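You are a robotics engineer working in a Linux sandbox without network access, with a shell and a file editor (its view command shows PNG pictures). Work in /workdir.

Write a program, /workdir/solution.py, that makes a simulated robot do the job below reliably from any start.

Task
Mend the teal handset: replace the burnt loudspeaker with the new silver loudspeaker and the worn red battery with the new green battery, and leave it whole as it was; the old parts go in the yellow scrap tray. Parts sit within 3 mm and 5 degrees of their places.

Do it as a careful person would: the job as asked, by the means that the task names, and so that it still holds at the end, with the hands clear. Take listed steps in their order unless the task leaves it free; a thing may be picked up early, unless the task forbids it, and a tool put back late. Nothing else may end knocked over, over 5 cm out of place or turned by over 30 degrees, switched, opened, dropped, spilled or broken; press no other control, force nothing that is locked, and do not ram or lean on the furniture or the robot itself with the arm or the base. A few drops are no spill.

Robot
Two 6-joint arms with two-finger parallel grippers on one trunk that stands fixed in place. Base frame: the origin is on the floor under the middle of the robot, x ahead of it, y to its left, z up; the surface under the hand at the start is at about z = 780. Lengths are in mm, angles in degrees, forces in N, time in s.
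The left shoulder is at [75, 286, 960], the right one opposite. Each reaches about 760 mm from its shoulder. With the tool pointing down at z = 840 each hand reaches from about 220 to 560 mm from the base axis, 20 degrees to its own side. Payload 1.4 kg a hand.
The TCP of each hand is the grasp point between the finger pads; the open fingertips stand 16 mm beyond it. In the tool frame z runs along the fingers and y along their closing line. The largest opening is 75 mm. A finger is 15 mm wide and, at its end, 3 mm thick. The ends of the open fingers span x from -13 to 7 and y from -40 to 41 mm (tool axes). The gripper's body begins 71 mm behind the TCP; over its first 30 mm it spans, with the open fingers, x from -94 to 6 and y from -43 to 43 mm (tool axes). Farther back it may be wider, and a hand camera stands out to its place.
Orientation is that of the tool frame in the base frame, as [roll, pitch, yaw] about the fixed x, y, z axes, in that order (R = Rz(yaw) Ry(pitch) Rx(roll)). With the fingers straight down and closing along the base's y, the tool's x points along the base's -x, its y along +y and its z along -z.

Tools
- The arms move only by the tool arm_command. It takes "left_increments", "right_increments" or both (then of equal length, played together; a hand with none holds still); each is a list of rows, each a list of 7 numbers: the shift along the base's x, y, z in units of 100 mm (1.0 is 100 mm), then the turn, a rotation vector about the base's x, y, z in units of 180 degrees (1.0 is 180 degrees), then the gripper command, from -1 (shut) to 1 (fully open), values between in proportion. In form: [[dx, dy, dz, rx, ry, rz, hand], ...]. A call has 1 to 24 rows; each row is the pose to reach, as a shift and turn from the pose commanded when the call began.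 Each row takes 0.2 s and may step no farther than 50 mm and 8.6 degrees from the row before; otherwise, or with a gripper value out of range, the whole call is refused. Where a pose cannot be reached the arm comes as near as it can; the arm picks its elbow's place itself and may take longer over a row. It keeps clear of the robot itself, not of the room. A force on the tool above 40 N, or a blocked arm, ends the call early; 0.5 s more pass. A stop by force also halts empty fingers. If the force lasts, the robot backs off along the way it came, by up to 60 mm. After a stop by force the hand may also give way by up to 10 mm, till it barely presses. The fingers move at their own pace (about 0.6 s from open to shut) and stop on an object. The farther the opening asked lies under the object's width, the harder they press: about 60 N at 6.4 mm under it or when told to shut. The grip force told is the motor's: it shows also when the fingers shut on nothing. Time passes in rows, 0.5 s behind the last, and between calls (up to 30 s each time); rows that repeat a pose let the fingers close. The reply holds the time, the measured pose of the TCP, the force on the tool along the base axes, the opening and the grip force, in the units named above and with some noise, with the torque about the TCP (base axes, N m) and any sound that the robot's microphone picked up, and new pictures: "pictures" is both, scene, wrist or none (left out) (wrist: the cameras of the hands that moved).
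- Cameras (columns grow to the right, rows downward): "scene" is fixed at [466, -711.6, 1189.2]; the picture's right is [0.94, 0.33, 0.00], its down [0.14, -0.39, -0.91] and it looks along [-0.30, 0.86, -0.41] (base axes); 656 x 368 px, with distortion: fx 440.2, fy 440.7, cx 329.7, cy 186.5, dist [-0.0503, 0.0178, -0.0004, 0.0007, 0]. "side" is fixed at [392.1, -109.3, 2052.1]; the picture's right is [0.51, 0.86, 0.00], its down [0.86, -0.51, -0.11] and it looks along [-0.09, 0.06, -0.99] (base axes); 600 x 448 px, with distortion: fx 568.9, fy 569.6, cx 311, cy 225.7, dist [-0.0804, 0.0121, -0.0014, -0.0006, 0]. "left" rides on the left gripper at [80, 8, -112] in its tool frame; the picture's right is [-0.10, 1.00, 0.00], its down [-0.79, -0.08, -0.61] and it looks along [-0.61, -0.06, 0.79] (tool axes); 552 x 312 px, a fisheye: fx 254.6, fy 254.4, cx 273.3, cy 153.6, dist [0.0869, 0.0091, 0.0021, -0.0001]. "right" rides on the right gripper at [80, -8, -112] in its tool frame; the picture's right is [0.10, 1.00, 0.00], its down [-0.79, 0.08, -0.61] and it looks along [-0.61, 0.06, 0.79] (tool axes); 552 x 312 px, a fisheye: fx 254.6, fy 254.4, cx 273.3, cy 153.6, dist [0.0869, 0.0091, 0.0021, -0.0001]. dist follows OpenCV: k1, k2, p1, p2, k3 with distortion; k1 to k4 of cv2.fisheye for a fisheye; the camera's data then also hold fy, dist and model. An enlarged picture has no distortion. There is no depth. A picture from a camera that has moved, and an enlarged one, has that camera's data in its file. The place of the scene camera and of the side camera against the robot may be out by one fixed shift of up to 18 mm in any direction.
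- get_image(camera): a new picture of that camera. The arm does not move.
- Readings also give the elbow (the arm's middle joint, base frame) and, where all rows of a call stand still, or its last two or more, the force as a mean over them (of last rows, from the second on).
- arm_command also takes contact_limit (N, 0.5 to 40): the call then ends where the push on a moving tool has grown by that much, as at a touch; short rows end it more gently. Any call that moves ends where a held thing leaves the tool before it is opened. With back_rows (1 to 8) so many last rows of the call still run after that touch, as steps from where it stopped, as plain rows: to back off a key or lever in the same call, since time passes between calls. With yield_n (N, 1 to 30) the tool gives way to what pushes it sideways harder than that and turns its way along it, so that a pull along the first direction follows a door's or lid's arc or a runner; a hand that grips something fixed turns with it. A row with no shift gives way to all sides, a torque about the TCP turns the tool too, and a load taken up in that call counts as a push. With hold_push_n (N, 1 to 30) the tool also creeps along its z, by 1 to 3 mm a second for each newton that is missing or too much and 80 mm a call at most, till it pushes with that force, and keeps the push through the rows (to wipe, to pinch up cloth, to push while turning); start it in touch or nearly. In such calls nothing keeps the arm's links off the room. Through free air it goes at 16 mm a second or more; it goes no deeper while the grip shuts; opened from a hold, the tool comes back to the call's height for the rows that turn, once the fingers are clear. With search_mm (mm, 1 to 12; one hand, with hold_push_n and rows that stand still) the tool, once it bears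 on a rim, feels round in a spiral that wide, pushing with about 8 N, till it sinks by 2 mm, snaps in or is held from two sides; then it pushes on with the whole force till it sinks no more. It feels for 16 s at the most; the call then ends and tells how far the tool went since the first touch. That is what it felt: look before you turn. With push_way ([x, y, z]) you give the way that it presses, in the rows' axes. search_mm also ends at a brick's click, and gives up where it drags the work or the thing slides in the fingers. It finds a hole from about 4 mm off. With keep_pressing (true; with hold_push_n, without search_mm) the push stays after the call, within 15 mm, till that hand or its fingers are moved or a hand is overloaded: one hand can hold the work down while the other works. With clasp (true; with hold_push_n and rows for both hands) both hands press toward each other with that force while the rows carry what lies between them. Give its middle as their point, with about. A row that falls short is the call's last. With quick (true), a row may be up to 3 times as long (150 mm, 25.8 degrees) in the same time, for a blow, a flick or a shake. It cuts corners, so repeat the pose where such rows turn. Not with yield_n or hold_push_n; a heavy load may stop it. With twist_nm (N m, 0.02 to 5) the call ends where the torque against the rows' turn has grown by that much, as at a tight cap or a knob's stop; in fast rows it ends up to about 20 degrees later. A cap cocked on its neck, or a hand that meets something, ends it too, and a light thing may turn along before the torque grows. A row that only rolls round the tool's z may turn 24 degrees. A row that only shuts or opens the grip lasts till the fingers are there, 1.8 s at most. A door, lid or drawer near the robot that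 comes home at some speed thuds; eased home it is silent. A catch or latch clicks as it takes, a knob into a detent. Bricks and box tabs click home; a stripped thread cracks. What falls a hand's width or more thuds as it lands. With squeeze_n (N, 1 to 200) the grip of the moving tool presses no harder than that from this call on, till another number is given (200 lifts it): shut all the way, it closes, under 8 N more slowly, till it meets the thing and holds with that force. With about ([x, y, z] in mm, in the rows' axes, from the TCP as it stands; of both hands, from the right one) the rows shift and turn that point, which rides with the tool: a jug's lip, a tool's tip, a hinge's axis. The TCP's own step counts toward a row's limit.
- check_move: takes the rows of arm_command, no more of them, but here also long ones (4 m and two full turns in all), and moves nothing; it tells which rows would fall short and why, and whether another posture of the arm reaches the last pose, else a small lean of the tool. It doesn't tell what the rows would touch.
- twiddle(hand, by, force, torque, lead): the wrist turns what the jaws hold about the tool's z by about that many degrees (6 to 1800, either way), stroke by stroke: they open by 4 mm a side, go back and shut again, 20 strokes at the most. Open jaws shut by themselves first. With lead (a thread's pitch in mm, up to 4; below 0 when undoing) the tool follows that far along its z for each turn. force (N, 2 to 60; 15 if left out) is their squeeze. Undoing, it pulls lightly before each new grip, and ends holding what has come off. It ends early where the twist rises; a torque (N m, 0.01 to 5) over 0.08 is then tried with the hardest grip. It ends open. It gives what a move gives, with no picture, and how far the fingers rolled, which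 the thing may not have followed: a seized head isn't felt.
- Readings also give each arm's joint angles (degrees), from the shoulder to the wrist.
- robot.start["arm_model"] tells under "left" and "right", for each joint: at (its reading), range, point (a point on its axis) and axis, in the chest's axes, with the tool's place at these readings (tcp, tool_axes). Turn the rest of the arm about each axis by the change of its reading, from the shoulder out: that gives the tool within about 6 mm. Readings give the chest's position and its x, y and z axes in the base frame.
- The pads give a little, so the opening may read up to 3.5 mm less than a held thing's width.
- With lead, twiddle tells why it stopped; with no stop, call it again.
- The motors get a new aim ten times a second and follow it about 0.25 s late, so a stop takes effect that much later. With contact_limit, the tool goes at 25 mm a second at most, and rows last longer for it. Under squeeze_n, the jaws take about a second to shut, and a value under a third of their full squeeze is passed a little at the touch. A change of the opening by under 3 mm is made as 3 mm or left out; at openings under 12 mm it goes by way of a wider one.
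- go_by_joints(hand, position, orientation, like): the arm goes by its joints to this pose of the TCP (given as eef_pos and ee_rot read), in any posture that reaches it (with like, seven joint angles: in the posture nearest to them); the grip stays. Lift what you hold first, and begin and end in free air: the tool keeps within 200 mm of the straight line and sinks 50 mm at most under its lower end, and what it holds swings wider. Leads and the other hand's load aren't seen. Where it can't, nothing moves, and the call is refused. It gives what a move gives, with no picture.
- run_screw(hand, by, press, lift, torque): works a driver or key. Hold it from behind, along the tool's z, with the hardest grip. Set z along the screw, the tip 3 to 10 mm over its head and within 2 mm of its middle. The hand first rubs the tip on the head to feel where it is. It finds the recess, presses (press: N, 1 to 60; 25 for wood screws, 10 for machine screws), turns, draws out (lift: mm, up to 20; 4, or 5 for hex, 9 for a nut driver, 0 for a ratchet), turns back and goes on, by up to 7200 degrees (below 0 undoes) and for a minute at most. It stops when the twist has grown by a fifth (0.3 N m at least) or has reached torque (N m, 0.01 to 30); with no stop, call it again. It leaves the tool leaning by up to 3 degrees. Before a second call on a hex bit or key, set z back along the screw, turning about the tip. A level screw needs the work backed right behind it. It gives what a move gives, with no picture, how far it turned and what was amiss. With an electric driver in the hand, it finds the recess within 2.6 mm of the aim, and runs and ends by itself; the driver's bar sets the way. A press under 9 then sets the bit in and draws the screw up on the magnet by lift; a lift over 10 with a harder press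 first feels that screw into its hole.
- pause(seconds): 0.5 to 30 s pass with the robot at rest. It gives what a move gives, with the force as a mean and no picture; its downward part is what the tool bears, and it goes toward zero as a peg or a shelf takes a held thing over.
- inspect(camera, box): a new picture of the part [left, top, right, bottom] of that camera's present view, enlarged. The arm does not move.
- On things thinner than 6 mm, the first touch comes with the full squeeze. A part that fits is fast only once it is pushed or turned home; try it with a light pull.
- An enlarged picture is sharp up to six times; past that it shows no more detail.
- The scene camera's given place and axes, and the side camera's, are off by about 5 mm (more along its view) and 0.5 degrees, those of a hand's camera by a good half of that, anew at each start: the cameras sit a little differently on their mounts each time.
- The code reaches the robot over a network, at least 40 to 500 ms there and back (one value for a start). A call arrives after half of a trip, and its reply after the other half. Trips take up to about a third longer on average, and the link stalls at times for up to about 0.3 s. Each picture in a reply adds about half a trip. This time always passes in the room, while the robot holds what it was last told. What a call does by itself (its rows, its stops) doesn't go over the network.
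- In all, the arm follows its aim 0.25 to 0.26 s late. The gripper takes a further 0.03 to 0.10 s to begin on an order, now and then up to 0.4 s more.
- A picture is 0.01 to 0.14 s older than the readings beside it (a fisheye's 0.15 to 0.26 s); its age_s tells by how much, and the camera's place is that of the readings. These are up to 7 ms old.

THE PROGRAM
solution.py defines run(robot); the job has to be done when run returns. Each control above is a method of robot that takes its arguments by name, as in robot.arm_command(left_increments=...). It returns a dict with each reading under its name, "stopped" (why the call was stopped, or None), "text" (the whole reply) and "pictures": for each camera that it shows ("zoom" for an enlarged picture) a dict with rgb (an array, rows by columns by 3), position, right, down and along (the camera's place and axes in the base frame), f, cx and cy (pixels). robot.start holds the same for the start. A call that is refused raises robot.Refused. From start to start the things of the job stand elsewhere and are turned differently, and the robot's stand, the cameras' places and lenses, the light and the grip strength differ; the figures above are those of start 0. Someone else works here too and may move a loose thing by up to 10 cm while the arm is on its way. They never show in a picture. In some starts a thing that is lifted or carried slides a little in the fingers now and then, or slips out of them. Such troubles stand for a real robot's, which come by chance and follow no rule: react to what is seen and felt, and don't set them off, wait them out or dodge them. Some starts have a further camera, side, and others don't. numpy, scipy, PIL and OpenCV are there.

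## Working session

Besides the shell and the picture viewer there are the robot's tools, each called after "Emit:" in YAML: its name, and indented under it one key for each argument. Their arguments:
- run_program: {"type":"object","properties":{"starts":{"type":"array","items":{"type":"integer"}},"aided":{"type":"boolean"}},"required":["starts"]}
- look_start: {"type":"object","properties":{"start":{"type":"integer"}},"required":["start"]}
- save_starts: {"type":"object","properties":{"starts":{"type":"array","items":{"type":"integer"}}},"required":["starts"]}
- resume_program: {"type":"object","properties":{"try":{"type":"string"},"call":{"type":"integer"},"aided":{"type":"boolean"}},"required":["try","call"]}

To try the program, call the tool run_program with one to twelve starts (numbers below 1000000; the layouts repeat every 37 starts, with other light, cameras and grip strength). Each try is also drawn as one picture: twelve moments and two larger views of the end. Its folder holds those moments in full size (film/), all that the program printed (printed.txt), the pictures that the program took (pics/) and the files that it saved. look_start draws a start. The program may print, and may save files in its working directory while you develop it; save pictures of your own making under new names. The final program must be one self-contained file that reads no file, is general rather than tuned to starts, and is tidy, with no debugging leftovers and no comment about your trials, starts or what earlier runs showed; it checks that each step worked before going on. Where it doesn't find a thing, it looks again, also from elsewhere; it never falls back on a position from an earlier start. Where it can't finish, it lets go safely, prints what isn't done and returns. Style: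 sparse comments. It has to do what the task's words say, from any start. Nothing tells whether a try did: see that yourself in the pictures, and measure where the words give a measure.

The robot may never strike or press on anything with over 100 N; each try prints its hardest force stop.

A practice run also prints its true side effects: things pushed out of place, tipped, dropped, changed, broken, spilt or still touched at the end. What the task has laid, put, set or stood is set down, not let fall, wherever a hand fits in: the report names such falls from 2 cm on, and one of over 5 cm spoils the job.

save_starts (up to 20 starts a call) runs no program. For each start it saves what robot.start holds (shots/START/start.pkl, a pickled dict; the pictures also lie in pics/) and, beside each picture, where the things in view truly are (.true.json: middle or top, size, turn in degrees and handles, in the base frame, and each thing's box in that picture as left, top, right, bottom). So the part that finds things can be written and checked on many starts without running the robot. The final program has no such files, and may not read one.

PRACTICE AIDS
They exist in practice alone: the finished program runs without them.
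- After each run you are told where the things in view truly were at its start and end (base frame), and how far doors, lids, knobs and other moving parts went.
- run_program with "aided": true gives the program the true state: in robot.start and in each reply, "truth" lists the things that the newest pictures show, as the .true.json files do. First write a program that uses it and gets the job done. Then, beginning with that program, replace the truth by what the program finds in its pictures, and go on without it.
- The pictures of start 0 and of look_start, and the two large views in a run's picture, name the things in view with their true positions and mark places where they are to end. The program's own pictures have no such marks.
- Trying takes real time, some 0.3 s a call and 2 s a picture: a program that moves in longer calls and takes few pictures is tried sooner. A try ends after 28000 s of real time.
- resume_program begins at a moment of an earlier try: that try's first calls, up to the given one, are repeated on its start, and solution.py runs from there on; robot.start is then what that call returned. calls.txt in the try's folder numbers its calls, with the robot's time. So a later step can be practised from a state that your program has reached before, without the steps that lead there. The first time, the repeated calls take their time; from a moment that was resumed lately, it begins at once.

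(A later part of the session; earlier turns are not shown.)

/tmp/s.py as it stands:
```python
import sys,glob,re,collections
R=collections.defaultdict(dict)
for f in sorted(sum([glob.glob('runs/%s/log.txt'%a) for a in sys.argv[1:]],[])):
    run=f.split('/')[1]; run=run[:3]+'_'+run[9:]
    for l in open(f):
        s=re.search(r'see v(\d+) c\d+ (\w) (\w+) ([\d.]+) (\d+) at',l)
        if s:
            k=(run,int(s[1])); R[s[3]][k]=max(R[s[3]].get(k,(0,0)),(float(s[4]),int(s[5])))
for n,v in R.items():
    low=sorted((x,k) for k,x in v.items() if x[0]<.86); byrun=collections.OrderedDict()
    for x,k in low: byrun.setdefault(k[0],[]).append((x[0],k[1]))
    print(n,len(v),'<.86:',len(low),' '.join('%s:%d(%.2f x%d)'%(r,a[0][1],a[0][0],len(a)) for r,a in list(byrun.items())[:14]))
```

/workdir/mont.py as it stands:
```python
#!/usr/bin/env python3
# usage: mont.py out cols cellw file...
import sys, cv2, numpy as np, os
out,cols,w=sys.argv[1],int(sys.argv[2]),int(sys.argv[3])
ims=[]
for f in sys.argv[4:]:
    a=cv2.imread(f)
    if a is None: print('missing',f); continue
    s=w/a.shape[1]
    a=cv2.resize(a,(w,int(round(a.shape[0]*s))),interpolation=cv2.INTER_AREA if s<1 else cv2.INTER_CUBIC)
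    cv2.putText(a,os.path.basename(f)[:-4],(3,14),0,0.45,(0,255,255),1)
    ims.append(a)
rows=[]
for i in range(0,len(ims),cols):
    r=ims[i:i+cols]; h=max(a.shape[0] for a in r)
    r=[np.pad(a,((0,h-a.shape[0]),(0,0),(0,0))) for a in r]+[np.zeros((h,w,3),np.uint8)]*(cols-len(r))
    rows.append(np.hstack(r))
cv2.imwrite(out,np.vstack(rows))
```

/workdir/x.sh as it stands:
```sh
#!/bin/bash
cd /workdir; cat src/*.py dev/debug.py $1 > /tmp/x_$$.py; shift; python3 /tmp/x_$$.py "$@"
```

```bash
cd /workdir && sed -n 330,600p src/d_job.py; cat dev/debug.py
```

```text
        The ground is level with the underside, or lower where the loudspeaker lies on its post."""
        self.reach(hand, part, part, grasp, STAGES[:2] + [(5, 1.5, 3)])
        hand.push(np.array([0, 0, -2.5]), 9, 28)
        touched = hand.force[2] > 9
        self.follow(hand, part)
        ground = (inv(part.pose) @ hand.pose - grasp)[2, 3]
        hand.ease()
        underside = ground + POST * (ground < -4)
        if not touched or not -4 < underside < 3:
            self.blocked(part, part)
        return underside

    def pinch(self, hand, part, grasp):
        """Grip a loudspeaker just as deep as the socket's rim will allow."""
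        grasp = shift(z=self.sound(hand, part, grasp) + SOCKET_RIM) @ grasp
        for _ in range(4):
            self.reach(hand, part, part, grasp, [(0, 1.5, 0.65)])
            hand.close_on(part)
            if abs((inv(part.pose) @ hand.pose - grasp)[2, 3]) < 1:
                return
            hand.open(part.spread)
        raise Trouble(f'the grip on the {part.name} was not right')

    def blocked(self, thing, part):
        if thing is part:
            part.veer()
        raise Trouble(f'the fingers did not get round the {part.name}')

    def hold_down(self, hand, force):
        """Press the holder onto the table with shut fingers, coming in low under the other arm."""
        at = self.handset.pose[:3, 3]
        room = np.clip(min((norm((at - hand.chest - hand.points[0])[:2]) - 395) / 90, (at[0] - 345) / 70), 0, 1)
        bearing = turn(z=-hand.sign * (18 + 22 * room))
        press = shift(-35, -10 * hand.sign, 12) @ bearing @ turn(y=-42 - 13 * room) @ hand.grasp(0, 0, 0)
        hand.grip, hand.helping = -1.0, True
        hand.travel(self.handset.pose @ press @ shift(z=-75))
        seen = self.see(hand, Thing('holder', FROM_THE_SIDE, HOLDER_SOLID, None), self.handset.pose)
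        if seen is None:
            raise Trouble('the holder was not made out')
        hand.move(seen @ shift(z=14) @ press @ shift(z=-10))
        hand.move(seen @ shift(z=4) @ press, step=6)
        if norm((inv(seen) @ hand.pose - press)[:2, 3]) < 6:
            hand.push(np.array([0, 0, -8.0]), force, 8)
            hand.push((seen @ bearing)[:3, :3] @ (-2.7, 0, -5.4), force, 70)
        if hand.force[2] < force / 2:
            raise Trouble('the holder could not be held down')

    def pull_off(self, hand):
        """Pull a part off its catches; the other hand helps where the holder's weight is not enough."""
        hand.stuck = True
        if not hand.pull(11):
            helper = self.other(hand)
            self.hold_down(helper, 16)
            if not hand.pull(36):
                raise Trouble(f'the {hand.load.name} did not come off')
            self.stand_back(helper)

    def stand_back(self, helper):
        helper.ease()
        helper.helping = False
        helper.move(shift(z=8) @ helper.pose @ shift(z=-70), step=20)
        helper.rest()

    def lay(self, hand, place):
        hand.travel(place @ hand.held)
        hand.move(shift(z=10) @ place @ hand.held, step=10)
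        hand.touch_down()
        hand.release()

    def carry_over(self, hand, thing, place):
        """Carry the load over a place on a thing, and measure both."""
        for _ in range(3):
            expected = thing.pose
            hand.travel(expected @ place @ hand.held)
            self.follow(hand, hand.load)
            if not self.spot(hand, thing, expected):
                break
            if norm(thing.away(expected, thing.pose)[:2]) < 15:
                return
        raise Trouble(f'the {thing.name} is not where it was')

    def let_go(self):
        """Get both hands free and clear of the work, with what they held set down."""
        for hand in self.hands:
            if hand.helping:
                self.stand_back(hand)
        for hand in self.hands:
            hand.ease()
            if hand.stuck:
                hand.release()
            elif hand.load:
                part = hand.load
                spots = [spot for spot in self.free_spots(part) if hand.reaches(spot @ hand.held)] or [part.lying(part.pose)]
                self.lay(hand, min(spots, key=lambda spot: norm(part.away(part.pose, spot)[:2])))
            hand.rise()

    # ------------------------------------------------------------ steps

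    def park(self, part):
        self.lay(*self.fetch(part, self.free_spots(part)))

    def in_tray(self, part):
        self.find(part, [self.find(self.tray)])
        x, y, z = apply(inv(self.tray.pose) @ part.pose, part.middle)
        return abs(x) < 40 and abs(y) < 55 and z < 18

    def discard(self, part, y):
        if part not in self.inside and self.in_tray(part):
            return
        place = shift(0, y, 4 - part.bottom) @ shift(*-part.middle[:2])
        hand, _ = self.fetch(part, [self.tray.pose @ place])
        self.carry_over(hand, self.tray, place)
        self.lay(hand, self.tray.pose @ place)
        if not self.in_tray(part):
            raise Trouble(f'the {part.name} is not in the tray')

    def install(self, part):
        if norm(part.away(self.handset.pose, part.pose)[:2]) > 8 or not part.entered(self.misfit(self.find(part), part)):
            hand, _ = self.fetch(part, [self.handset.pose])
            self.carry_over(hand, self.handset, np.eye(4))
            self.insert(hand, part)
            hand.release()
            part.pose = self.handset.pose
        self.seat(part)
        self.set_inside(self.inside + [part])

    def gauge(self, hand, part):
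        """Stand a loudspeaker on the rim of its socket, to learn how far its height is misjudged."""
        for height in (11, 6):
            hand.move(self.handset.pose @ shift(x=-4.5, z=height) @ hand.held, step=4)
            miss = self.misfit(hand, part)
        hand.nudge((0, 0, SOCKET_RIM - 5 - miss[2]), 5)
        miss = self.misfit(hand, part)
        if 2.5 < norm(miss[:2]) < 9 and abs(miss[2] - SOCKET_RIM) < 3:
            hand.seen_low += SOCKET_RIM - miss[2]
        hand.nudge((0, 0, 10), 4)
        self.misfit(hand, part)

    def feel_in(self, hand, part):
        """Whether a lowered part goes into its seat, if need be with a little stirring."""
        for radius in (0, 3.5):
            if radius:
                hand.play(spiral(radius))
            miss = self.misfit(hand, part)
            # Fingertips that stand on the socket's rim may keep a centred loudspeaker from sinking.
            if part.entered(miss) or (part.disc and norm(miss[:2]) < 0.7 and miss[2] < SOCKET_RIM + 0.6):
                return True
        return False

    def insert(self, hand, part):
        """Line the part up over its seat, feel it in and take it down."""
        hover = part.entry + 3
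        for _ in range(3):
            if part.disc:
                self.gauge(hand, part)
            for height in (hover + 6, hover, hover, hover, hover):
                hand.move(self.handset.pose @ shift(z=height) @ hand.held, step=4)
                miss = self.misfit(hand, part)
                if height == hover and (abs(miss[:2]) < 0.7).all():
                    break
            hand.nudge(self.handset.pose[:3, :3] @ (0, 0, part.entry - 4.5 - miss[2]), 5)
            if self.feel_in(hand, part):
                hand.nudge((0, 0, -max(0, part.entry - 2)), 4)
                return
            hand.nudge((0, 0, 10), 4)
        raise Trouble(f'the {part.name} did not go in')

    def seat(self, part):
        """Check that a part lies in its seat, and press it home if it snaps in."""
        hand = self.find(part)
        if not part.entered(self.misfit(hand, part)):
            raise Trouble(f'the {part.name} does not lie in its seat')
        snapped = False
        for y in (0, 0, 20, -30) if part.press else ():
            lean = hand.lean_for([self.handset.pose], y, part.press)
            if lean is None:
                continue
            hand.grip = -1.0
            for height in (15, 2):
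                hand.move(self.handset.pose @ hand.grasp(y, part.press + 1 + height, lean), step=height + 5)
            snapped = hand.push(self.handset.pose[:3, :3] @ (0, 0, -3), 45, 60)
            hand.ease()
            hand.rise()
            if snapped:
                break
        if part.press:
            self.find(part, [hand])
        miss = self.misfit(hand, part)
        if norm(miss[:2]) > 2 or miss[2] > (0.5 if part.press and not snapped else 1.5):
            raise Trouble(f'the {part.name} is not home')

    def stand_clear(self):
        for hand in self.hands:
            hand.rest()

    def persist(self, step, *arguments):
        """Do a step, starting it afresh from what is seen whenever it goes wrong, and tell whether it worked."""
        for _ in range(TRIES):
            try:
                self.let_go()
                step(*arguments)
                return True
            except (Trouble, self.robot.Refused) as trouble:
                print(f'Trouble: {trouble}.')
        return False

    def steps(self):
        """The steps in their order; the last two check that the old parts still lie in the tray."""
        left, right = self.hands
        return [
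            ('look at the handset with the right hand', self.calibrate, right),
            ('find the spare parts', self.find_spares),
            ('look at the handset with the left hand', self.calibrate, left),
            ('find the scrap tray', self.find, self.tray),
            ('take the cover off', self.park, self.cover),
            ('scrap the red battery', self.discard, self.red, -15),
            ('take the inner frame off', self.park, self.frame),
            ('scrap the burnt loudspeaker', self.discard, self.burnt, 38),
            ('fit the silver loudspeaker', self.install, self.silver),
            ('fit the inner frame', self.install, self.frame),
            ('fit the green battery', self.install, self.green),
            ('fit the cover', self.install, self.cover),
            ('scrap the red battery', self.discard, self.red, -15),
            ('scrap the burnt loudspeaker', self.discard, self.burnt, 38),
        ]


def overlap(a, b, gap=6):
    return (a.min(0) < b.max(0) + gap)[:2].all() and (b.min(0) < a.max(0) + gap)[:2].all()


def spiral(radius, count=22, turns=2.5):
    """Rows that wind outwards and come back to the middle."""
    share = np.arange(1, count + 1) / count
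    reach = radius * np.minimum(1, np.minimum(2 * share, 8 * (1 - share)))
    angle = 2 * np.pi * turns * share
    return [np.r_[r * np.cos(a), r * np.sin(a), 0, 0, 0, 0] for r, a in zip(reach, angle)] + [STILL] * 2


def run(robot):
    job = Job(robot)
    done = {name: False for name, *_ in job.steps()}
    for name, step, *arguments in job.steps():
        done[name] = job.persist(step, *arguments)
        only_scrap_astray = step == job.discard and arguments[0] not in job.inside
        if not done[name] and not only_scrap_astray:
            break
    done['take the hands clear'] = job.persist(job.stand_clear)
    if all(done.values()):
        print('The handset is mended and the old parts are in the scrap tray.')
    else:
        print('Not done: ' + '; '.join(name for name in done if not done[name]) + '.')

# ======== development only
import pickle, sys, time, builtins, traceback, os
np.set_printoptions(precision=2, suppress=True, linewidth=190)
LOG=open('log.txt','w') if __name__!='__main__' else sys.stdout
def log(*a,**k): builtins.print(*a,file=LOG,flush=True)
def print(*a): builtins.print(*a); log('PRINT',*a)
SHOTS=[]; CALLS=[0]; LAST={}; TRUTH={}; ALL=[0]; JOB=[None]
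def overlay(view,model,P,name):
    T=inv(view.camera)@P; im=cv2.resize(view.rgb[...,::-1],None,fx=1.5,fy=1.5)
    for e in model:
        pts,u,n=visible(view,T,e)
        if not len(pts): continue
        q,ok=strongest(view,e,u,n,2); ok&=norm(q-u,axis=1)<1.3
        for a,g in zip(u,ok): cv2.circle(im,tuple(((a+.5)*1.5*8-4).astype(int)),10,(0,255,0) if g else (0,0,255),-1,cv2.LINE_AA,3)
    cv2.imwrite(name,im,[cv2.IMWRITE_JPEG_QUALITY,85])
_match=match
def match(view,model,guess,yaws=(-6,-3,0,3,6)):
    r=_match(view,model,guess,yaws); view.fits=getattr(view,'fits',[])+[(guess,r)]
    c=np.concatenate([e.points for e in model]).mean(0); d=inv(guess)@r.pose
    if hasattr(view,'n') and JOB[0]:
        log('      see v%d c%d %s %s %.2f %d'%(view.n,CALLS[0],view.side[0],LAST.get('thing'),r.share,r.count),'at',apply(r.pose,c)-[0,0,780],rotvec(r.pose),'moved',apply(d,c)-c)
        view.thing=LAST.get('thing'); view.inside=[p.name for p in JOB[0].inside]
        if r.share<.88 or ALL[0]: overlay(view,model,r.pose,'v%03d%s.jpg'%(view.n,'r'*(len(view.fits)-1)))
    return r
_fit=fit
def fit(view,model,guess,radii=(12,6,3,2),stiff=.5):
    r=_fit(view,model,guess,radii,stiff)
    if stiff==100 and hasattr(view,'n'): log('      tips v%d %.2f'%(view.n,r.share),(inv(view.pose)@r.pose)[:3,3])
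    return r
_view=Hand.view
def view(self,p):
    v=_view(self,p); v.n=len(SHOTS); v.side=self.side; v.pose=self.pose; v.opening=self.opening; v.call=CALLS[0]; v.truth=dict(TRUTH); 
    if SHOTS: SHOTS[-1]=pack(SHOTS[-1])
    SHOTS.append(v); return v
def pack(v):
    if isinstance(v,dict): return v
    d={k:x for k,x in v.__dict__.items() if k not in ('channels','rgb','fits')}; d['png']=cv2.imencode('.jpg',v.rgb,[cv2.IMWRITE_JPEG_QUALITY,97])[1]; d['fits']=[(g,tuple(r)) for g,r in getattr(v,'fits',[])]; return d
Hand.view=view
_see=Job.see
def see(self,hand,thing,*g): LAST['thing']=thing.name.replace(' ','_'); return _see(self,hand,thing,*g)
Job.see=see
_misfit=Job.misfit
def misfit(self,hand,part):
    m=_misfit(self,hand,part); log('    misfit',part.name,m,'F',hand.force,'held' if hand.load else '',hand.held[:3,3] if hand.load else ''); return m
Job.misfit=misfit
def wrap(cls,name):
    f=getattr(cls,name)
    def g(self,*a,**k):
        log('  *',name,'c%d'%CALLS[0],*[getattr(x,'name',getattr(x,'side',x if isinstance(x,(int,float)) else '%s lean %d yaw %d'%(x.hand.side,x.lean,x.yaw) if isinstance(x,Plan) else '')) for x in ((self,) if cls is Hand else ())+a])
        return f(self,*a,**k)
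    setattr(cls,name,g)
for n in ('calibrate','find','take','gauge','pull_off','hold_down','lay','insert','seat','let_go','park','discard','install','carry_over'): wrap(Job,n)
_sound=Job.sound
def sound(self,hand,part,grasp):
    log('  * sound c%d'%CALLS[0]); e=_sound(self,hand,part,grasp); log('    SOUNDED',part.name,hand.side,'%.2f'%(e+part.grip[1]-17)); return e
Job.sound=sound
_ft=Hand.find_tips
def find_tips(self,*a): log('    correct',self.side,'bend',rotvec(self.bend),'offset',self.offset[:3,3]); _ft(self,*a)
Hand.find_tips=find_tips
_persist=Job.persist
def persist(self,step,*a):
    state={'call':CALLS[0],'hands':[{k:v for k,v in h.__dict__.items() if k not in ('robot','eye','load')} for h in self.hands],'poses':[t.pose for t in self.parts+[self.tray,self.handset]],'inside':[self.parts.index(p) for p in self.inside],'block':self.block}
    STATES.append(state); log('STEP',len(STATES)-1,'call',CALLS[0]); return _persist(self,step,*a)
Job.persist=persist; STATES=[]
class Spy:
    def __init__(s,robot): s._r=robot; s.start=robot.start; s.Refused=robot.Refused; s.note(robot.start)
    def note(s,r):
        for t in r.get('truth') or []:
            if 'centre' in t: TRUTH[t['name']]=t
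    def slip(s,k,kw):
        if k!='arm_command' or not DROPS: return None
        side='left' if 'left_increments' in kw else 'right'; key=side+'_increments'; rows=np.array(kw[key]); hand=JOB[0].hands[side=='right']; part=hand.load
        if not part or hand.stuck: return None
        name=(part.name.split()[0],'out' if part.name.split()[0] in ('red','burnt') or len(STATES)<=8 else 'in')
        if name not in DROPS: return None
        if (np.linalg.norm(rows[-1,:2])<.4 if DROPS[name]>0 else np.linalg.norm(rows[-1,:2])>.1 or rows[-1,2]<.07): return None
        tag=DROPS[name]; share=abs(DROPS.pop(name)); n=max(1,int(np.ceil(len(rows)*share))); part_rows=[list(map(float,np.r_[rows[-1,:6]*share*(i+1)/n,-1])) for i in range(n)]
        s._r.arm_command(**{key:part_rows}); s._r.arm_command(**{key:[[0]*6+[min(1,(part.width+10)/37.5-1)]]*3}); r=s._r.arm_command(**{key:[[0]*6+[-1]]*3}); CALLS[0]+=2
        r['stopped']='slip'; builtins.print('DROP',*name,tag); log('DROP',name,tag); return r
    def __getattr__(s,k):
        f=getattr(s._r,k)
        def g(**kw):
            r=s.slip(k,kw) or f(**kw); CALLS[0]+=1; s.note(r)
            if k=='arm_command':
                side='left' if 'left_increments' in kw else 'right'; rows=kw[side+'_increments']
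                extra=[l[:260] for l in r['text'].split('\n') if not l.startswith(('left_','right_','chest','t:','stops so far','truth')) and 'joints allow' not in l and l.strip()]
                extra=[l.replace("the force on the tool changed by as much as was asked; the commanded pose now lies on the row's line, as far along as the tool got",'touch') for l in extra]
                log('        c%d %s t%.0f n%d'%(CALLS[0],side[0],r['t'],len(rows)),np.round(np.array(rows[-1][:3])*100,1),'->',np.array(r[side+'_eef_pos'])-[0,0,780],'F',np.array(r[side+'_wrist_force']),'op',r[side+'_opening'],'q%.0f/%.0f'%tuple(r[side+'_joint angles'][3:5]),*[' > '+l for l in extra])
            if k=='pause': log('        c%d pause'%CALLS[0],*[np.array(r[x+'_eef_pos'])-[0,0,780] for x in [LAST.get('side','left')]])
            else: LAST['side']=side if k=='arm_command' else LAST.get('side','left')
            return r
        return g
def dump():
    out=[pack(v) for v in SHOTS]
    pickle.dump(out,open('shots.pkl','wb')); pickle.dump(STATES,open('states.pkl','wb'))
def loadshots(run):
    out=[]
    for d in pickle.load(open(run+'/shots.pkl','rb')):
        v=View.__new__(View); v.__dict__.update(d); v.channels={}
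        if 'png' in d: v.rgb=cv2.imdecode(d['png'],1)
        out.append(v)
    return out
RESUME=None; STOP=None; HELP=False; DROPS={}
def random_drops(robot,n):
    import random; R=random.Random(int(robot.start['left_eef_pos'][0]*10+robot.start['right_eef_pos'][1]*1000)+SEED)
    for k in R.sample([('cover','out'),('red','out'),('inner','out'),('burnt','out'),('silver','in'),('inner','in'),('green','in'),('cover','in')],n): DROPS[k]=round(R.uniform(.02,1),2) if R.random()>LIFT else -round(R.uniform(.3,1),2)
NDROPS=0; SEED=0; LIFT=.5
_pull=Hand.pull
def pull(self,force): return False if HELP and force<20 else _pull(self,force)
Hand.pull=pull
_init=Job.__init__
def init(self,robot):
    JOB[0]=self
    if RESUME:
        now=robot.start; robot.start=pickle.load(open('/workdir/shots/%d/start.pkl'%int(RESUME[0].split('start')[1]),'rb'))
    _init(self,robot)
    if RESUME:
        STATES.extend(pickle.load(open('/workdir/runs/%s/states.pkl'%RESUME[0],'rb'))[:RESUME[1]+1]); st=STATES.pop(); CALLS[0]=st['call']
        for h,d in zip(self.hands,st['hands']): h.__dict__.update(d); h.read(now)
        for t,p in zip(self.parts+[self.tray,self.handset],st['poses']): t.pose=p
        self.set_inside([self.parts[i] for i in st['inside']]); self.block=st['block']
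Job.__init__=init
_steps=Job.steps
def steps(self): return _steps(self)[RESUME[1] if RESUME else 0:STOP]
Job.steps=steps
_run=run
def run(robot):
    t=time.time(); random_drops(robot,NDROPS)
    try: _run(Spy(robot))
    except Exception: log(traceback.format_exc()); builtins.print(traceback.format_exc()[-600:])
    finally: log('real time',time.time()-t,'calls',CALLS[0],'pictures',len(SHOTS)); dump()
```

```bash
cd /workdir && cat dev/pin.py | head -40; ./x.sh dev/pin.py '0[45]*' | tail -45; cat /tmp/sub.py
```

```text
import glob,re
out=[]
for f in sorted(sum([glob.glob('runs/%s/log.txt'%a) for a in sys.argv[1:]],[])):
    L=open(f).read().split('\n'); run=f.split('/')[1]; S=pickle.load(open('runs/%s/shots.pkl'%run,'rb')); part=None; res=[]; closed=0
    for l in L:
        m=re.match(r'  \* take c\d+ (\w+) .*?(left|right) lean (\d+)',l)
        if m: part=m if m[1]=='silver' else None; closed=0
        k=re.search(r' n(\d+) \[(.*?)\] -> \[(.*?)\] F \[(.*?)\] op ([\d.]+)',l)
        if k and part and k[1]=='3' and not any(float(x) for x in k[2].split()): closed+=1; op=k[5]
        s=re.search(r'see v(\d+) c\d+ \w silver',l)
        if s and part and closed and float(S[int(s[1])]['opening'])<20:
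            d=S[int(s[1])]; P=d['fits'][0][1][0]; t=apply(inv(d['pose'])@P,(0,42,20.5)); res.append('%s%s v%s x%.1f y%.1f z%.1f op%s n%d'%(part[2][0],part[3],s[1],*t,op,closed)); part=None
    log(run[:11],' | '.join(res))
def sub(f,a,b,n=1):
    s=open(f).read(); assert s.count(a)>=1,(f,a); open(f,'w').write(s.replace(a,b) if n==0 else s.replace(a,b,n))
def between(f,a,b,new):
    s=open(f).read(); i=s.index(a); j=s.index(b,i); open(f,'w').write(s[:i]+new+s[j:])
A,B,C,D=['/workdir/src/%s.py'%n for n in ('a_core','b_models','c_hand','d_job')]
G='/workdir/dev/debug.py'Traceback (most recent call last):
  File "/tmp/x_2989.py", line 1385, in <module>
    L=open(f).read().split('\n'); run=f.split('/')[1]; S=pickle.load(open('runs/%s/shots.pkl'%run,'rb')); part=None; res=[]; closed=0
                                                                     ~~~~^^^^^^^^^^^^^^^^^^^^^^^^^^^^^^
FileNotFoundError: [Errno 2] No such file or directory: 'runs/040_start2/shots.pkl'
```

```bash
cd /workdir && grep -n "take c.*burnt" -A75 runs/051_start56/log.txt | cut -c1-170 | grep -v pause | head -80
```

```text
215:  * take c167 burnt loudspeaker left lean 0 yaw 0
216-  * find c167 handset 
217-        c168 l t180 n4 [103.2 -72.9  16.5] -> [411.6  47.1 102.3] F [-4.8  3.5 -0.2] op 74.5 q62/73
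220-      see v31 c171 l handset 1.00 610 at [411.54  54.8   18.28] [0.38 0.14 0.3 ] moved [1.08 3.11 0.97]
221-        c172 l t184 n2 [  1.3  44.9 -34. ] -> [413.1  91.5  67.5] F [ 3.5 -1.9 -0.6] op 33.1 q78/62
224-      see v32 c175 l handset 0.99 307 at [410.95  53.3   17.3 ] [0.21 0.24 0.11] moved [-0.59 -1.5  -0.98]
225-        c176 l t187 n2 [ -0.   -1.3 -19.7] -> [413.9  89.6  48.8] F [-0.3 -0.8  0.3] op 33.1 q79/58
227-      see v33 c178 l handset 0.99 267 at [410.76  52.5   16.94] [0.25 0.31 0.02] moved [-0.19 -0.8  -0.36]
228-        c179 l t189 n3 [ -0.4  -0.5 -11.6] -> [414.2  88.5  38.2] F [-1.5  0.8  1.2] op 33.1 q80/57
230-      see v34 c181 l handset 1.00 254 at [410.86  52.15  16.87] [0.2  0.29 0.04] moved [ 0.1  -0.35 -0.07]
231-        c182 l t191 n1 [-0.3  0.1 -0.6] -> [413.8  87.8  38.1] F [ 0.4 -1.   1.1] op 33.1 q80/57
233-      see v35 c184 l handset 1.00 256 at [410.52  51.87  16.91] [ 0.2   0.31 -0.02] moved [-0.34 -0.28  0.05]
234-        c185 l t193 n1 [-0.5  0.3 -0.4] -> [412.6  88.7  36.7] F [ 1.5 -0.5  0.4] op 33.1 q81/56
236-      see v36 c187 l handset 1.00 257 at [410.62  51.92  17.19] [0.22 0.22 0.01] moved [0.09 0.05 0.27]
237-        c188 l t196 n3 [0. 0. 0.] -> [413.4  88.4  37. ] F [-1.9  1.2  0. ] op 18.6 q80/57
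238-        c189 l t197 n2 [0. 0. 0.] -> [413.3  89.2  36.4] F [ 0.1 -0.4 -0.3] op 23.6 q80/56
239-        c190 l t198 n3 [ 0.   0.  -1.5] -> [412.9  89.3  35.5] F [ 2.2 -2.   1.7] op 23.6 q81/56
240-        c191 l t200 n3 [ 0.   0.  -1.5] -> [412.9  89.2  35. ] F [-1.6  1.7  3.6] op 23.6 q81/56
241-        c192 l t201 n3 [ 0.   0.  -1.5] -> [413.1  89.3  34.7] F [-0.2 -0.5  5.6] op 23.6 q81/56
242-        c193 l t202 n3 [0. 0. 0.] -> [413.2  89.5  34.7] F [ 0.9 -1.5  5.2] op 23.2 q81/56
243-        c194 l t204 n2 [0. 0. 0.] -> [412.8  89.6  33.7] F [-0.2  0.4  3.6] op 33.3 q81/56
244-        c195 l t205 n3 [0. 0. 1.] -> [412.6  89.2  33.9] F [ 1.4 -0.4  2.5] op 33.3 q81/56
245-        c196 l t206 n3 [0. 0. 0.] -> [412.9  89.1  34.2] F [-2.5  1.6  0.1] op 23.4 q81/56
246-        c197 l t208 n2 [0. 0. 0.] -> [413.2  88.7  34.2] F [ 2.1 -1.9  3.2] op 33.4 q81/56
247-        c198 l t209 n3 [0. 0. 1.] -> [413.1  88.7  34.2] F [ 1.7 -1.6  3.2] op 33.4 q81/56
248-        c199 l t210 n3 [0. 0. 0.] -> [413.3  89.4  34.3] F [ 2.5 -2.9  1.6] op 23.4 q81/56
249-        c200 l t211 n2 [0. 0. 0.] -> [412.9  88.8  34.2] F [ 1.  -0.8  2.1] op 33.4 q81/56
250-        c201 l t212 n3 [0. 0. 1.] -> [412.9  88.6  34.4] F [-1.1  0.8 -0.5] op 33.4 q81/56
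251-        c202 l t214 n3 [0. 0. 0.] -> [413.2  89.   34.6] F [-0.5 -0.3  0.7] op 23.4 q81/56
252-        c203 l t215 n2 [0. 0. 0.] -> [412.9  88.5  34.5] F [0.  0.4 0.8] op 33.4 q81/56
253-        c204 l t216 n3 [0. 0. 1.] -> [413.  89.  35.] F [ 0.2 -0.5 -0.3] op 33.4 q81/56
254-        c205 l t218 n3 [0. 0. 0.] -> [413.4  88.8  35. ] F [-0.8  0.5  0.4] op 23.4 q81/56
255-        c206 l t219 n2 [0. 0. 0.] -> [412.8  89.2  35.1] F [ 1.  -1.6 -0.7] op 33.4 q81/56
256-        c207 l t220 n3 [0. 0. 1.] -> [412.9  87.7  36.3] F [-0.2  0.2 -0.1] op 33.4 q80/56
257-PRINT Trouble: the grip on the burnt loudspeaker was not right.
258-  * let_go c207
259-        c208 l t221 n2 [-0.  -0.   4.5] -> [412.9  88.4  40.3] F [ 1.9  0.  -0.7] op 33.4 q80/57
260-        c209 l t222 n2 [ 0.  -0.  46.6] -> [411.   88.7  86.8] F [ 1.3 -0.5 -2.2] op 33.4 q75/66
262-  * discard c210 burnt loudspeaker 38
263:  * take c210 burnt loudspeaker left lean 0 yaw 0
264-  * find c210 handset 
265-        c211 l t224 n2 [  1.7 -41.2  15.2] -> [413.8  47.6 103.2] F [-4.   3.2 -0.6] op 75.0 q61/73
267-      see v37 c213 l handset 0.96 593 at [411.16  54.01  18.28] [0.31 0.2  0.28] moved [0.54 2.09 1.08]
268-        c214 l t226 n2 [ -0.1  43.8 -34.5] -> [413.3  90.2  67.2] F [ 3.3 -2.9 -0.1] op 56.9 q77/62
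272-      see v38 c218 l handset 1.00 297 at [410.82  53.2   17.2 ] [0.19 0.51 0.23] moved [-0.34 -0.81 -1.08]
273-        c219 l t231 n2 [ -0.3  -0.5 -19.9] -> [414.   91.   49.7] F [ 1.6 -0.2  0.9] op 31.9 q79/59
275-      see v39 c221 l handset 1.00 269 at [411.03  52.95  16.91] [0.17 0.56 0.23] moved [ 0.21 -0.25 -0.28]
276-        c222 l t233 n3 [ -0.1  -0.3 -11.8] -> [413.7  89.9  37.7] F [-0.4  1.8  0.5] op 31.9 q80/57
278-      see v40 c224 l handset 0.99 250 at [410.84  52.35  16.8 ] [0.17 0.64 0.19] moved [-0.19 -0.6  -0.11]
279-        c225 l t235 n1 [-0.2 -0.5 -0.5] -> [413.9  90.   37. ] F [-1.7  0.8  1.5] op 31.9 q80/57
281-      see v41 c227 l handset 0.97 242 at [410.62  52.68  16.87] [0.19 0.71 0.18] moved [-0.22  0.33  0.06]
282-        c228 l t238 n3 [0. 0. 0.] -> [413.9  89.9  37. ] F [ 1.5 -0.8  1.5] op 18.8 q80/57
283-        c229 l t239 n2 [0. 0. 0.] -> [413.8  90.1  37. ] F [-0.7  0.2  0.1] op 22.6 q80/57
284-        c230 l t240 n3 [ 0.   0.  -1.5] -> [413.8  90.2  36.5] F [ 1.8 -2.5  3. ] op 22.6 q80/57
285-        c231 l t241 n3 [ 0.   0.  -1.5] -> [413.8  90.3  36. ] F [ 1.6 -2.4  7.2] op 22.6 q80/57
286-        c232 l t242 n3 [0. 0. 0.] -> [413.8  89.5  36.4] F [-1.   0.8  4.1] op 18.6 q80/57
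287-        c233 l t243 n2 [-0. -0.  3.] -> [413.2  89.5  37.2] F [-1.5  1.6  0.4] op 18.6 q80/57
288-        c234 l t245 n3 [ 0.  0. 26.] -> [412.   90.2  61.2] F [-2.2  2.4 -0.2] op 18.6 q78/62
291-      see v42 c237 l burnt_loudspeaker 1.00 56 at [410.11  90.96  48.1 ] [1.09 0.63 0.08] moved [0.59 0.22 0.48]
292-  * carry_over c237 left scrap tray 
293-        c238 l t250 n10 [ -5.9 188.3   0.6] -> [406.8 278.6  63.1] F [ 2.6 -0.2  0.9] op 18.6 q106/51
295-      see v43 c240 l burnt_loudspeaker 1.00 56 at [404.06 279.24  49.03] [-0.97  0.64  0.56] moved [ 0.04 -0.01 -0.23]
296-      see v44 c241 l scrap_tray 1.00 75 at [404.9  242.87  16.76] [-0.01  1.05  0.09] moved [ 0.36  1.83 -0.7 ]
297-  * lay c241 left 
298-        c242 l t252 n4 [  0.6   1.6 -31.2] -> [406.4 279.8  32.7] F [-1.8  0.1  0.6] op 18.6 q108/45
300-        c244 l t256 n13 [  0.   0. -24.] -> [407.5 280.1  21.8] F [ 1.7 -0.3  2.8] op 18.6 q109/43  > stopped in row 9 (left hand): touch
301-        c245 l t257 n13 [  0.   0. -24.] -> [407.5 280.3  21.9] F [ 2.2 -0.9  3.8] op 18.6 q109/43  > stopped in row 4 (left hand): touch
302-        c246 l t258 n2 [0. 0. 0.] -> [407.8 279.9  21.1] F [-0.6  0.5  1.2] op 32.5 q109/43
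303-        c247 l t259 n3 [ 0.3 -0.4 64.9] -> [406.6 279.3  85.3] F [ 1.5 -0.2 -1.4] op 32.5 q103/56
305-  * find c248 scrap tray
306-        c249 l t262 n1 [  0.  -21.4  16.7] -> [408.  256.3 102.4] F [ 0.4 -0.9 -0.4] op 75.0 q100/58
308-      see v45 c251 l scrap_tray 0.90 115 at [404.51 241.28  17.89] [-1.27  0.59  0.3 ] moved [-0.41 -1.59  1.12]
309-  * find c251 burnt loudspeaker 
310-        c252 l t264 n1 [-0.7 23.6 -0.2] -> [406.  280.4 101.1] F [2.7 0.8 0.1] op 75.0 q102/58
312-      see v46 c254 l burnt_loudspeaker 1.00 56 at [404.09 280.66   9.16] [ 0.79  0.8  -0.04] moved [-0.71 -0.13  1.34]
313-STEP 8 call 254
314-  * let_go c254
315-  * install c254 silver loudspeaker
316-  * take c254 silver loudspeaker right lean 0 yaw 0
317-  * find c254 silver loudspeaker 
```

```bash
cd /workdir && ./x.sh dev/pin.py '04[3-9]*' '05*' 2>&1 | tail -45
```

```text
043_start12 r0 v44 x-0.5 y0.5 z-1.5 op18.7 n1 | l0 v50 x-0.9 y-0.1 z-0.5 op18.7 n1
043_start13 r4 v55 x1.0 y0.6 z-1.6 op18.7 n1 | r4 v124 x1.3 y0.2 z1.0 op18.7 n1
043_start16 r0 v46 x-0.4 y-0.0 z-0.5 op18.6 n1
043_start17 r0 v46 x-0.4 y0.4 z0.4 op18.7 n1
043_start22 r0 v50 x0.3 y-0.4 z-0.4 op18.7 n1 | r0 v112 x-1.1 y0.2 z-0.9 op18.7 n1 | r0 v186 x-1.0 y-0.0 z0.2 op18.7 n1
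043_start7 r0 v45 x-1.9 y0.5 z-1.5 op18.7 n1 | l0 v50 x-1.9 y-0.3 z0.2 op18.7 n1
044_start18 l4 v48 x1.7 y-0.3 z0.6 op18.6 n1
044_start19 r0 v46 x-0.2 y0.2 z-0.8 op18.9 n1 | l0 v54 x-0.2 y-0.1 z1.1 op18.6 n1
044_start20 r0 v50 x-0.6 y-0.7 z-1.6 op18.7 n1 | l8 v56 x1.8 y0.1 z-1.0 op18.7 n1
044_start21 r0 v52 x0.8 y-0.3 z-3.2 op18.9 n1 | l0 v57 x-0.1 y-0.3 z1.4 op18.7 n1
Traceback (most recent call last):
  File "/tmp/x_3028.py", line 1385, in <module>
    L=open(f).read().split('\n'); run=f.split('/')[1]; S=pickle.load(open('runs/%s/shots.pkl'%run,'rb')); part=None; res=[]; closed=0
                                                                     ~~~~^^^^^^^^^^^^^^^^^^^^^^^^^^^^^^
FileNotFoundError: [Errno 2] No such file or directory: 'runs/044_start23/shots.pkl'
```

```bash
cd /workdir && ./x.sh dev/pin.py '048*' '049*' '05*' 2>&1 | tail -45
```

```text
048_start42 r4 v48 x0.7 y-0.2 z-0.1 op18.7 n1
048_start48 r0 v50 x-1.1 y-0.2 z0.1 op18.6 n1 | l0 v57 x0.7 y0.1 z1.7 op18.6 n1
048_start49 
048_start50 r6 v74 x2.0 y-0.0 z-0.5 op18.7 n1
049_start49 r0 v45 x0.2 y-0.0 z-2.0 op18.8 n1 | l0 v52 x0.9 y-0.3 z1.0 op18.7 n1
049_start51 r0 v46 x-1.0 y-0.1 z-1.3 op18.7 n1 | l0 v54 x0.7 y-0.1 z1.6 op18.7 n1
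049_start52 r6 v51 x1.9 y0.4 z-1.4 op18.8 n1
049_start53 r0 v50 x-0.7 y0.4 z-1.4 op18.7 n1
049_start54 r0 v49 x0.5 y-0.2 z0.3 op18.5 n1
049_start55 l2 v49 x0.8 y0.6 z-1.4 op18.6 n1
050_start52 r6 v51 x3.3 y-0.3 z3.1 op18.5 n1
051_start56 r0 v51 x-0.4 y-0.2 z-2.3 op19.1 n1 | l0 v61 x-0.0 y-0.1 z0.3 op18.8 n1
051_start57 r0 v52 x-0.1 y0.2 z-2.6 op18.8 n1 | l6 v61 x2.9 y-0.2 z3.1 op18.5 n1
051_start58 r0 v50 x-0.3 y0.2 z-3.1 op18.9 n1 | l0 v67 x0.3 y0.2 z1.6 op18.6 n3
051_start59 r0 v52 x-0.4 y0.6 z-0.2 op18.8 n1
051_start60 r0 v45 x-0.2 y0.2 z-0.7 op18.7 n1 | l0 v52 x-0.2 y-0.3 z1.1 op18.7 n1
051_start74 r0 v48 x-0.3 y-0.4 z2.0 op18.7 n1
051_start75 r20 v51 x3.2 y0.1 z-0.3 op18.9 n1 | l0 v59 x0.7 y-0.4 z0.5 op18.5 n1
051_start76 r0 v54 x1.3 y-0.3 z-0.8 op18.8 n1 | l0 v64 x-0.0 y-0.1 z-0.2 op18.7 n1
```

```bash
cd /workdir && grep -h -o "" /dev/null; grep -E "see v.* silver_loudspeaker 0\.[0-8]" runs/04[3-9]*/log.txt runs/05*/log.txt | cut -c1-150 | head -40; cat dev/raw.py
```

```text
runs/051_start57/log.txt:      see v54 c281 l silver_loudspeaker 0.89 50 at [352.36 -47.98   7.56] [ 1.45  0.34 -0.78] moved [-2.    0.1   1.63]
runs/051_start57/log.txt:      see v55 c284 l silver_loudspeaker 0.88 49 at [351.48 -48.03   7.15] [ 1.01  0.24 -0.78] moved [-0.88 -0.07 -0.41]
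runs/051_start57/log.txt:      see v56 c288 l silver_loudspeaker 0.82 46 at [351.17 -48.59   7.37] [ 0.44 -0.02 -0.77] moved [-0.3  -0.56  0.22]
runs/051_start57/log.txt:      see v57 c295 l silver_loudspeaker 0.89 50 at [350.95 -48.75   4.68] [-0.   -0.2  -0.77] moved [-0.22 -0.19 -2.69]
runs/051_start57/log.txt:      see v58 c299 l silver_loudspeaker 0.82 46 at [350.72 -49.01   6.58] [ 0.1  -0.31 -0.77] moved [-0.23 -0.26  1.91]
runs/051_start57/log.txt:      see v59 c302 l silver_loudspeaker 0.80 45 at [350.01 -49.66   6.17] [-0.28  0.1  -0.78] moved [-0.7  -0.67 -0.41]
runs/051_start57/log.txt:      see v60 c305 l silver_loudspeaker 0.82 46 at [350.6  -48.98   6.56] [ 0.05 -0.03 -0.78] moved [0.58 0.69 0.39]
runs/051_start75/log.txt:      see v48 c244 r silver_loudspeaker 0.89 50 at [565.89 -79.49  15.61] [ -1.58  -0.46 -12.91] moved [ 0.29 -0.02  0.43]
runs/051_start75/log.txt:      see v49 c247 r silver_loudspeaker 0.89 50 at [565.83 -79.6   15.66] [ -1.59  -0.42 -12.91] moved [-0.04 -0.12  0.04]
# raw pictures: x.sh dev/raw.py cols cellw run:n ...
out=[]; C={}
for a in sys.argv[3:]:
    run,n=a.split(':'); run=run.replace('_','_start')
    if run not in C: C[run]=loadshots('runs/'+run)
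    v=C[run][int(n)]; f='/tmp/%s_%s.jpg'%(run,n); out.append(f); cv2.imwrite(f,v.rgb[...,::-1])
import subprocess; subprocess.run(['python3','mont.py','/tmp/m.jpg']+sys.argv[1:3]+out)
```

```bash
cd /workdir && ./x.sh dev/raw.py 4 400 051_57:50 051_57:53 051_57:56 051_57:59 051_57:61 051_57:64 051_75:48 051_60:50
```

```text
(no output)
```

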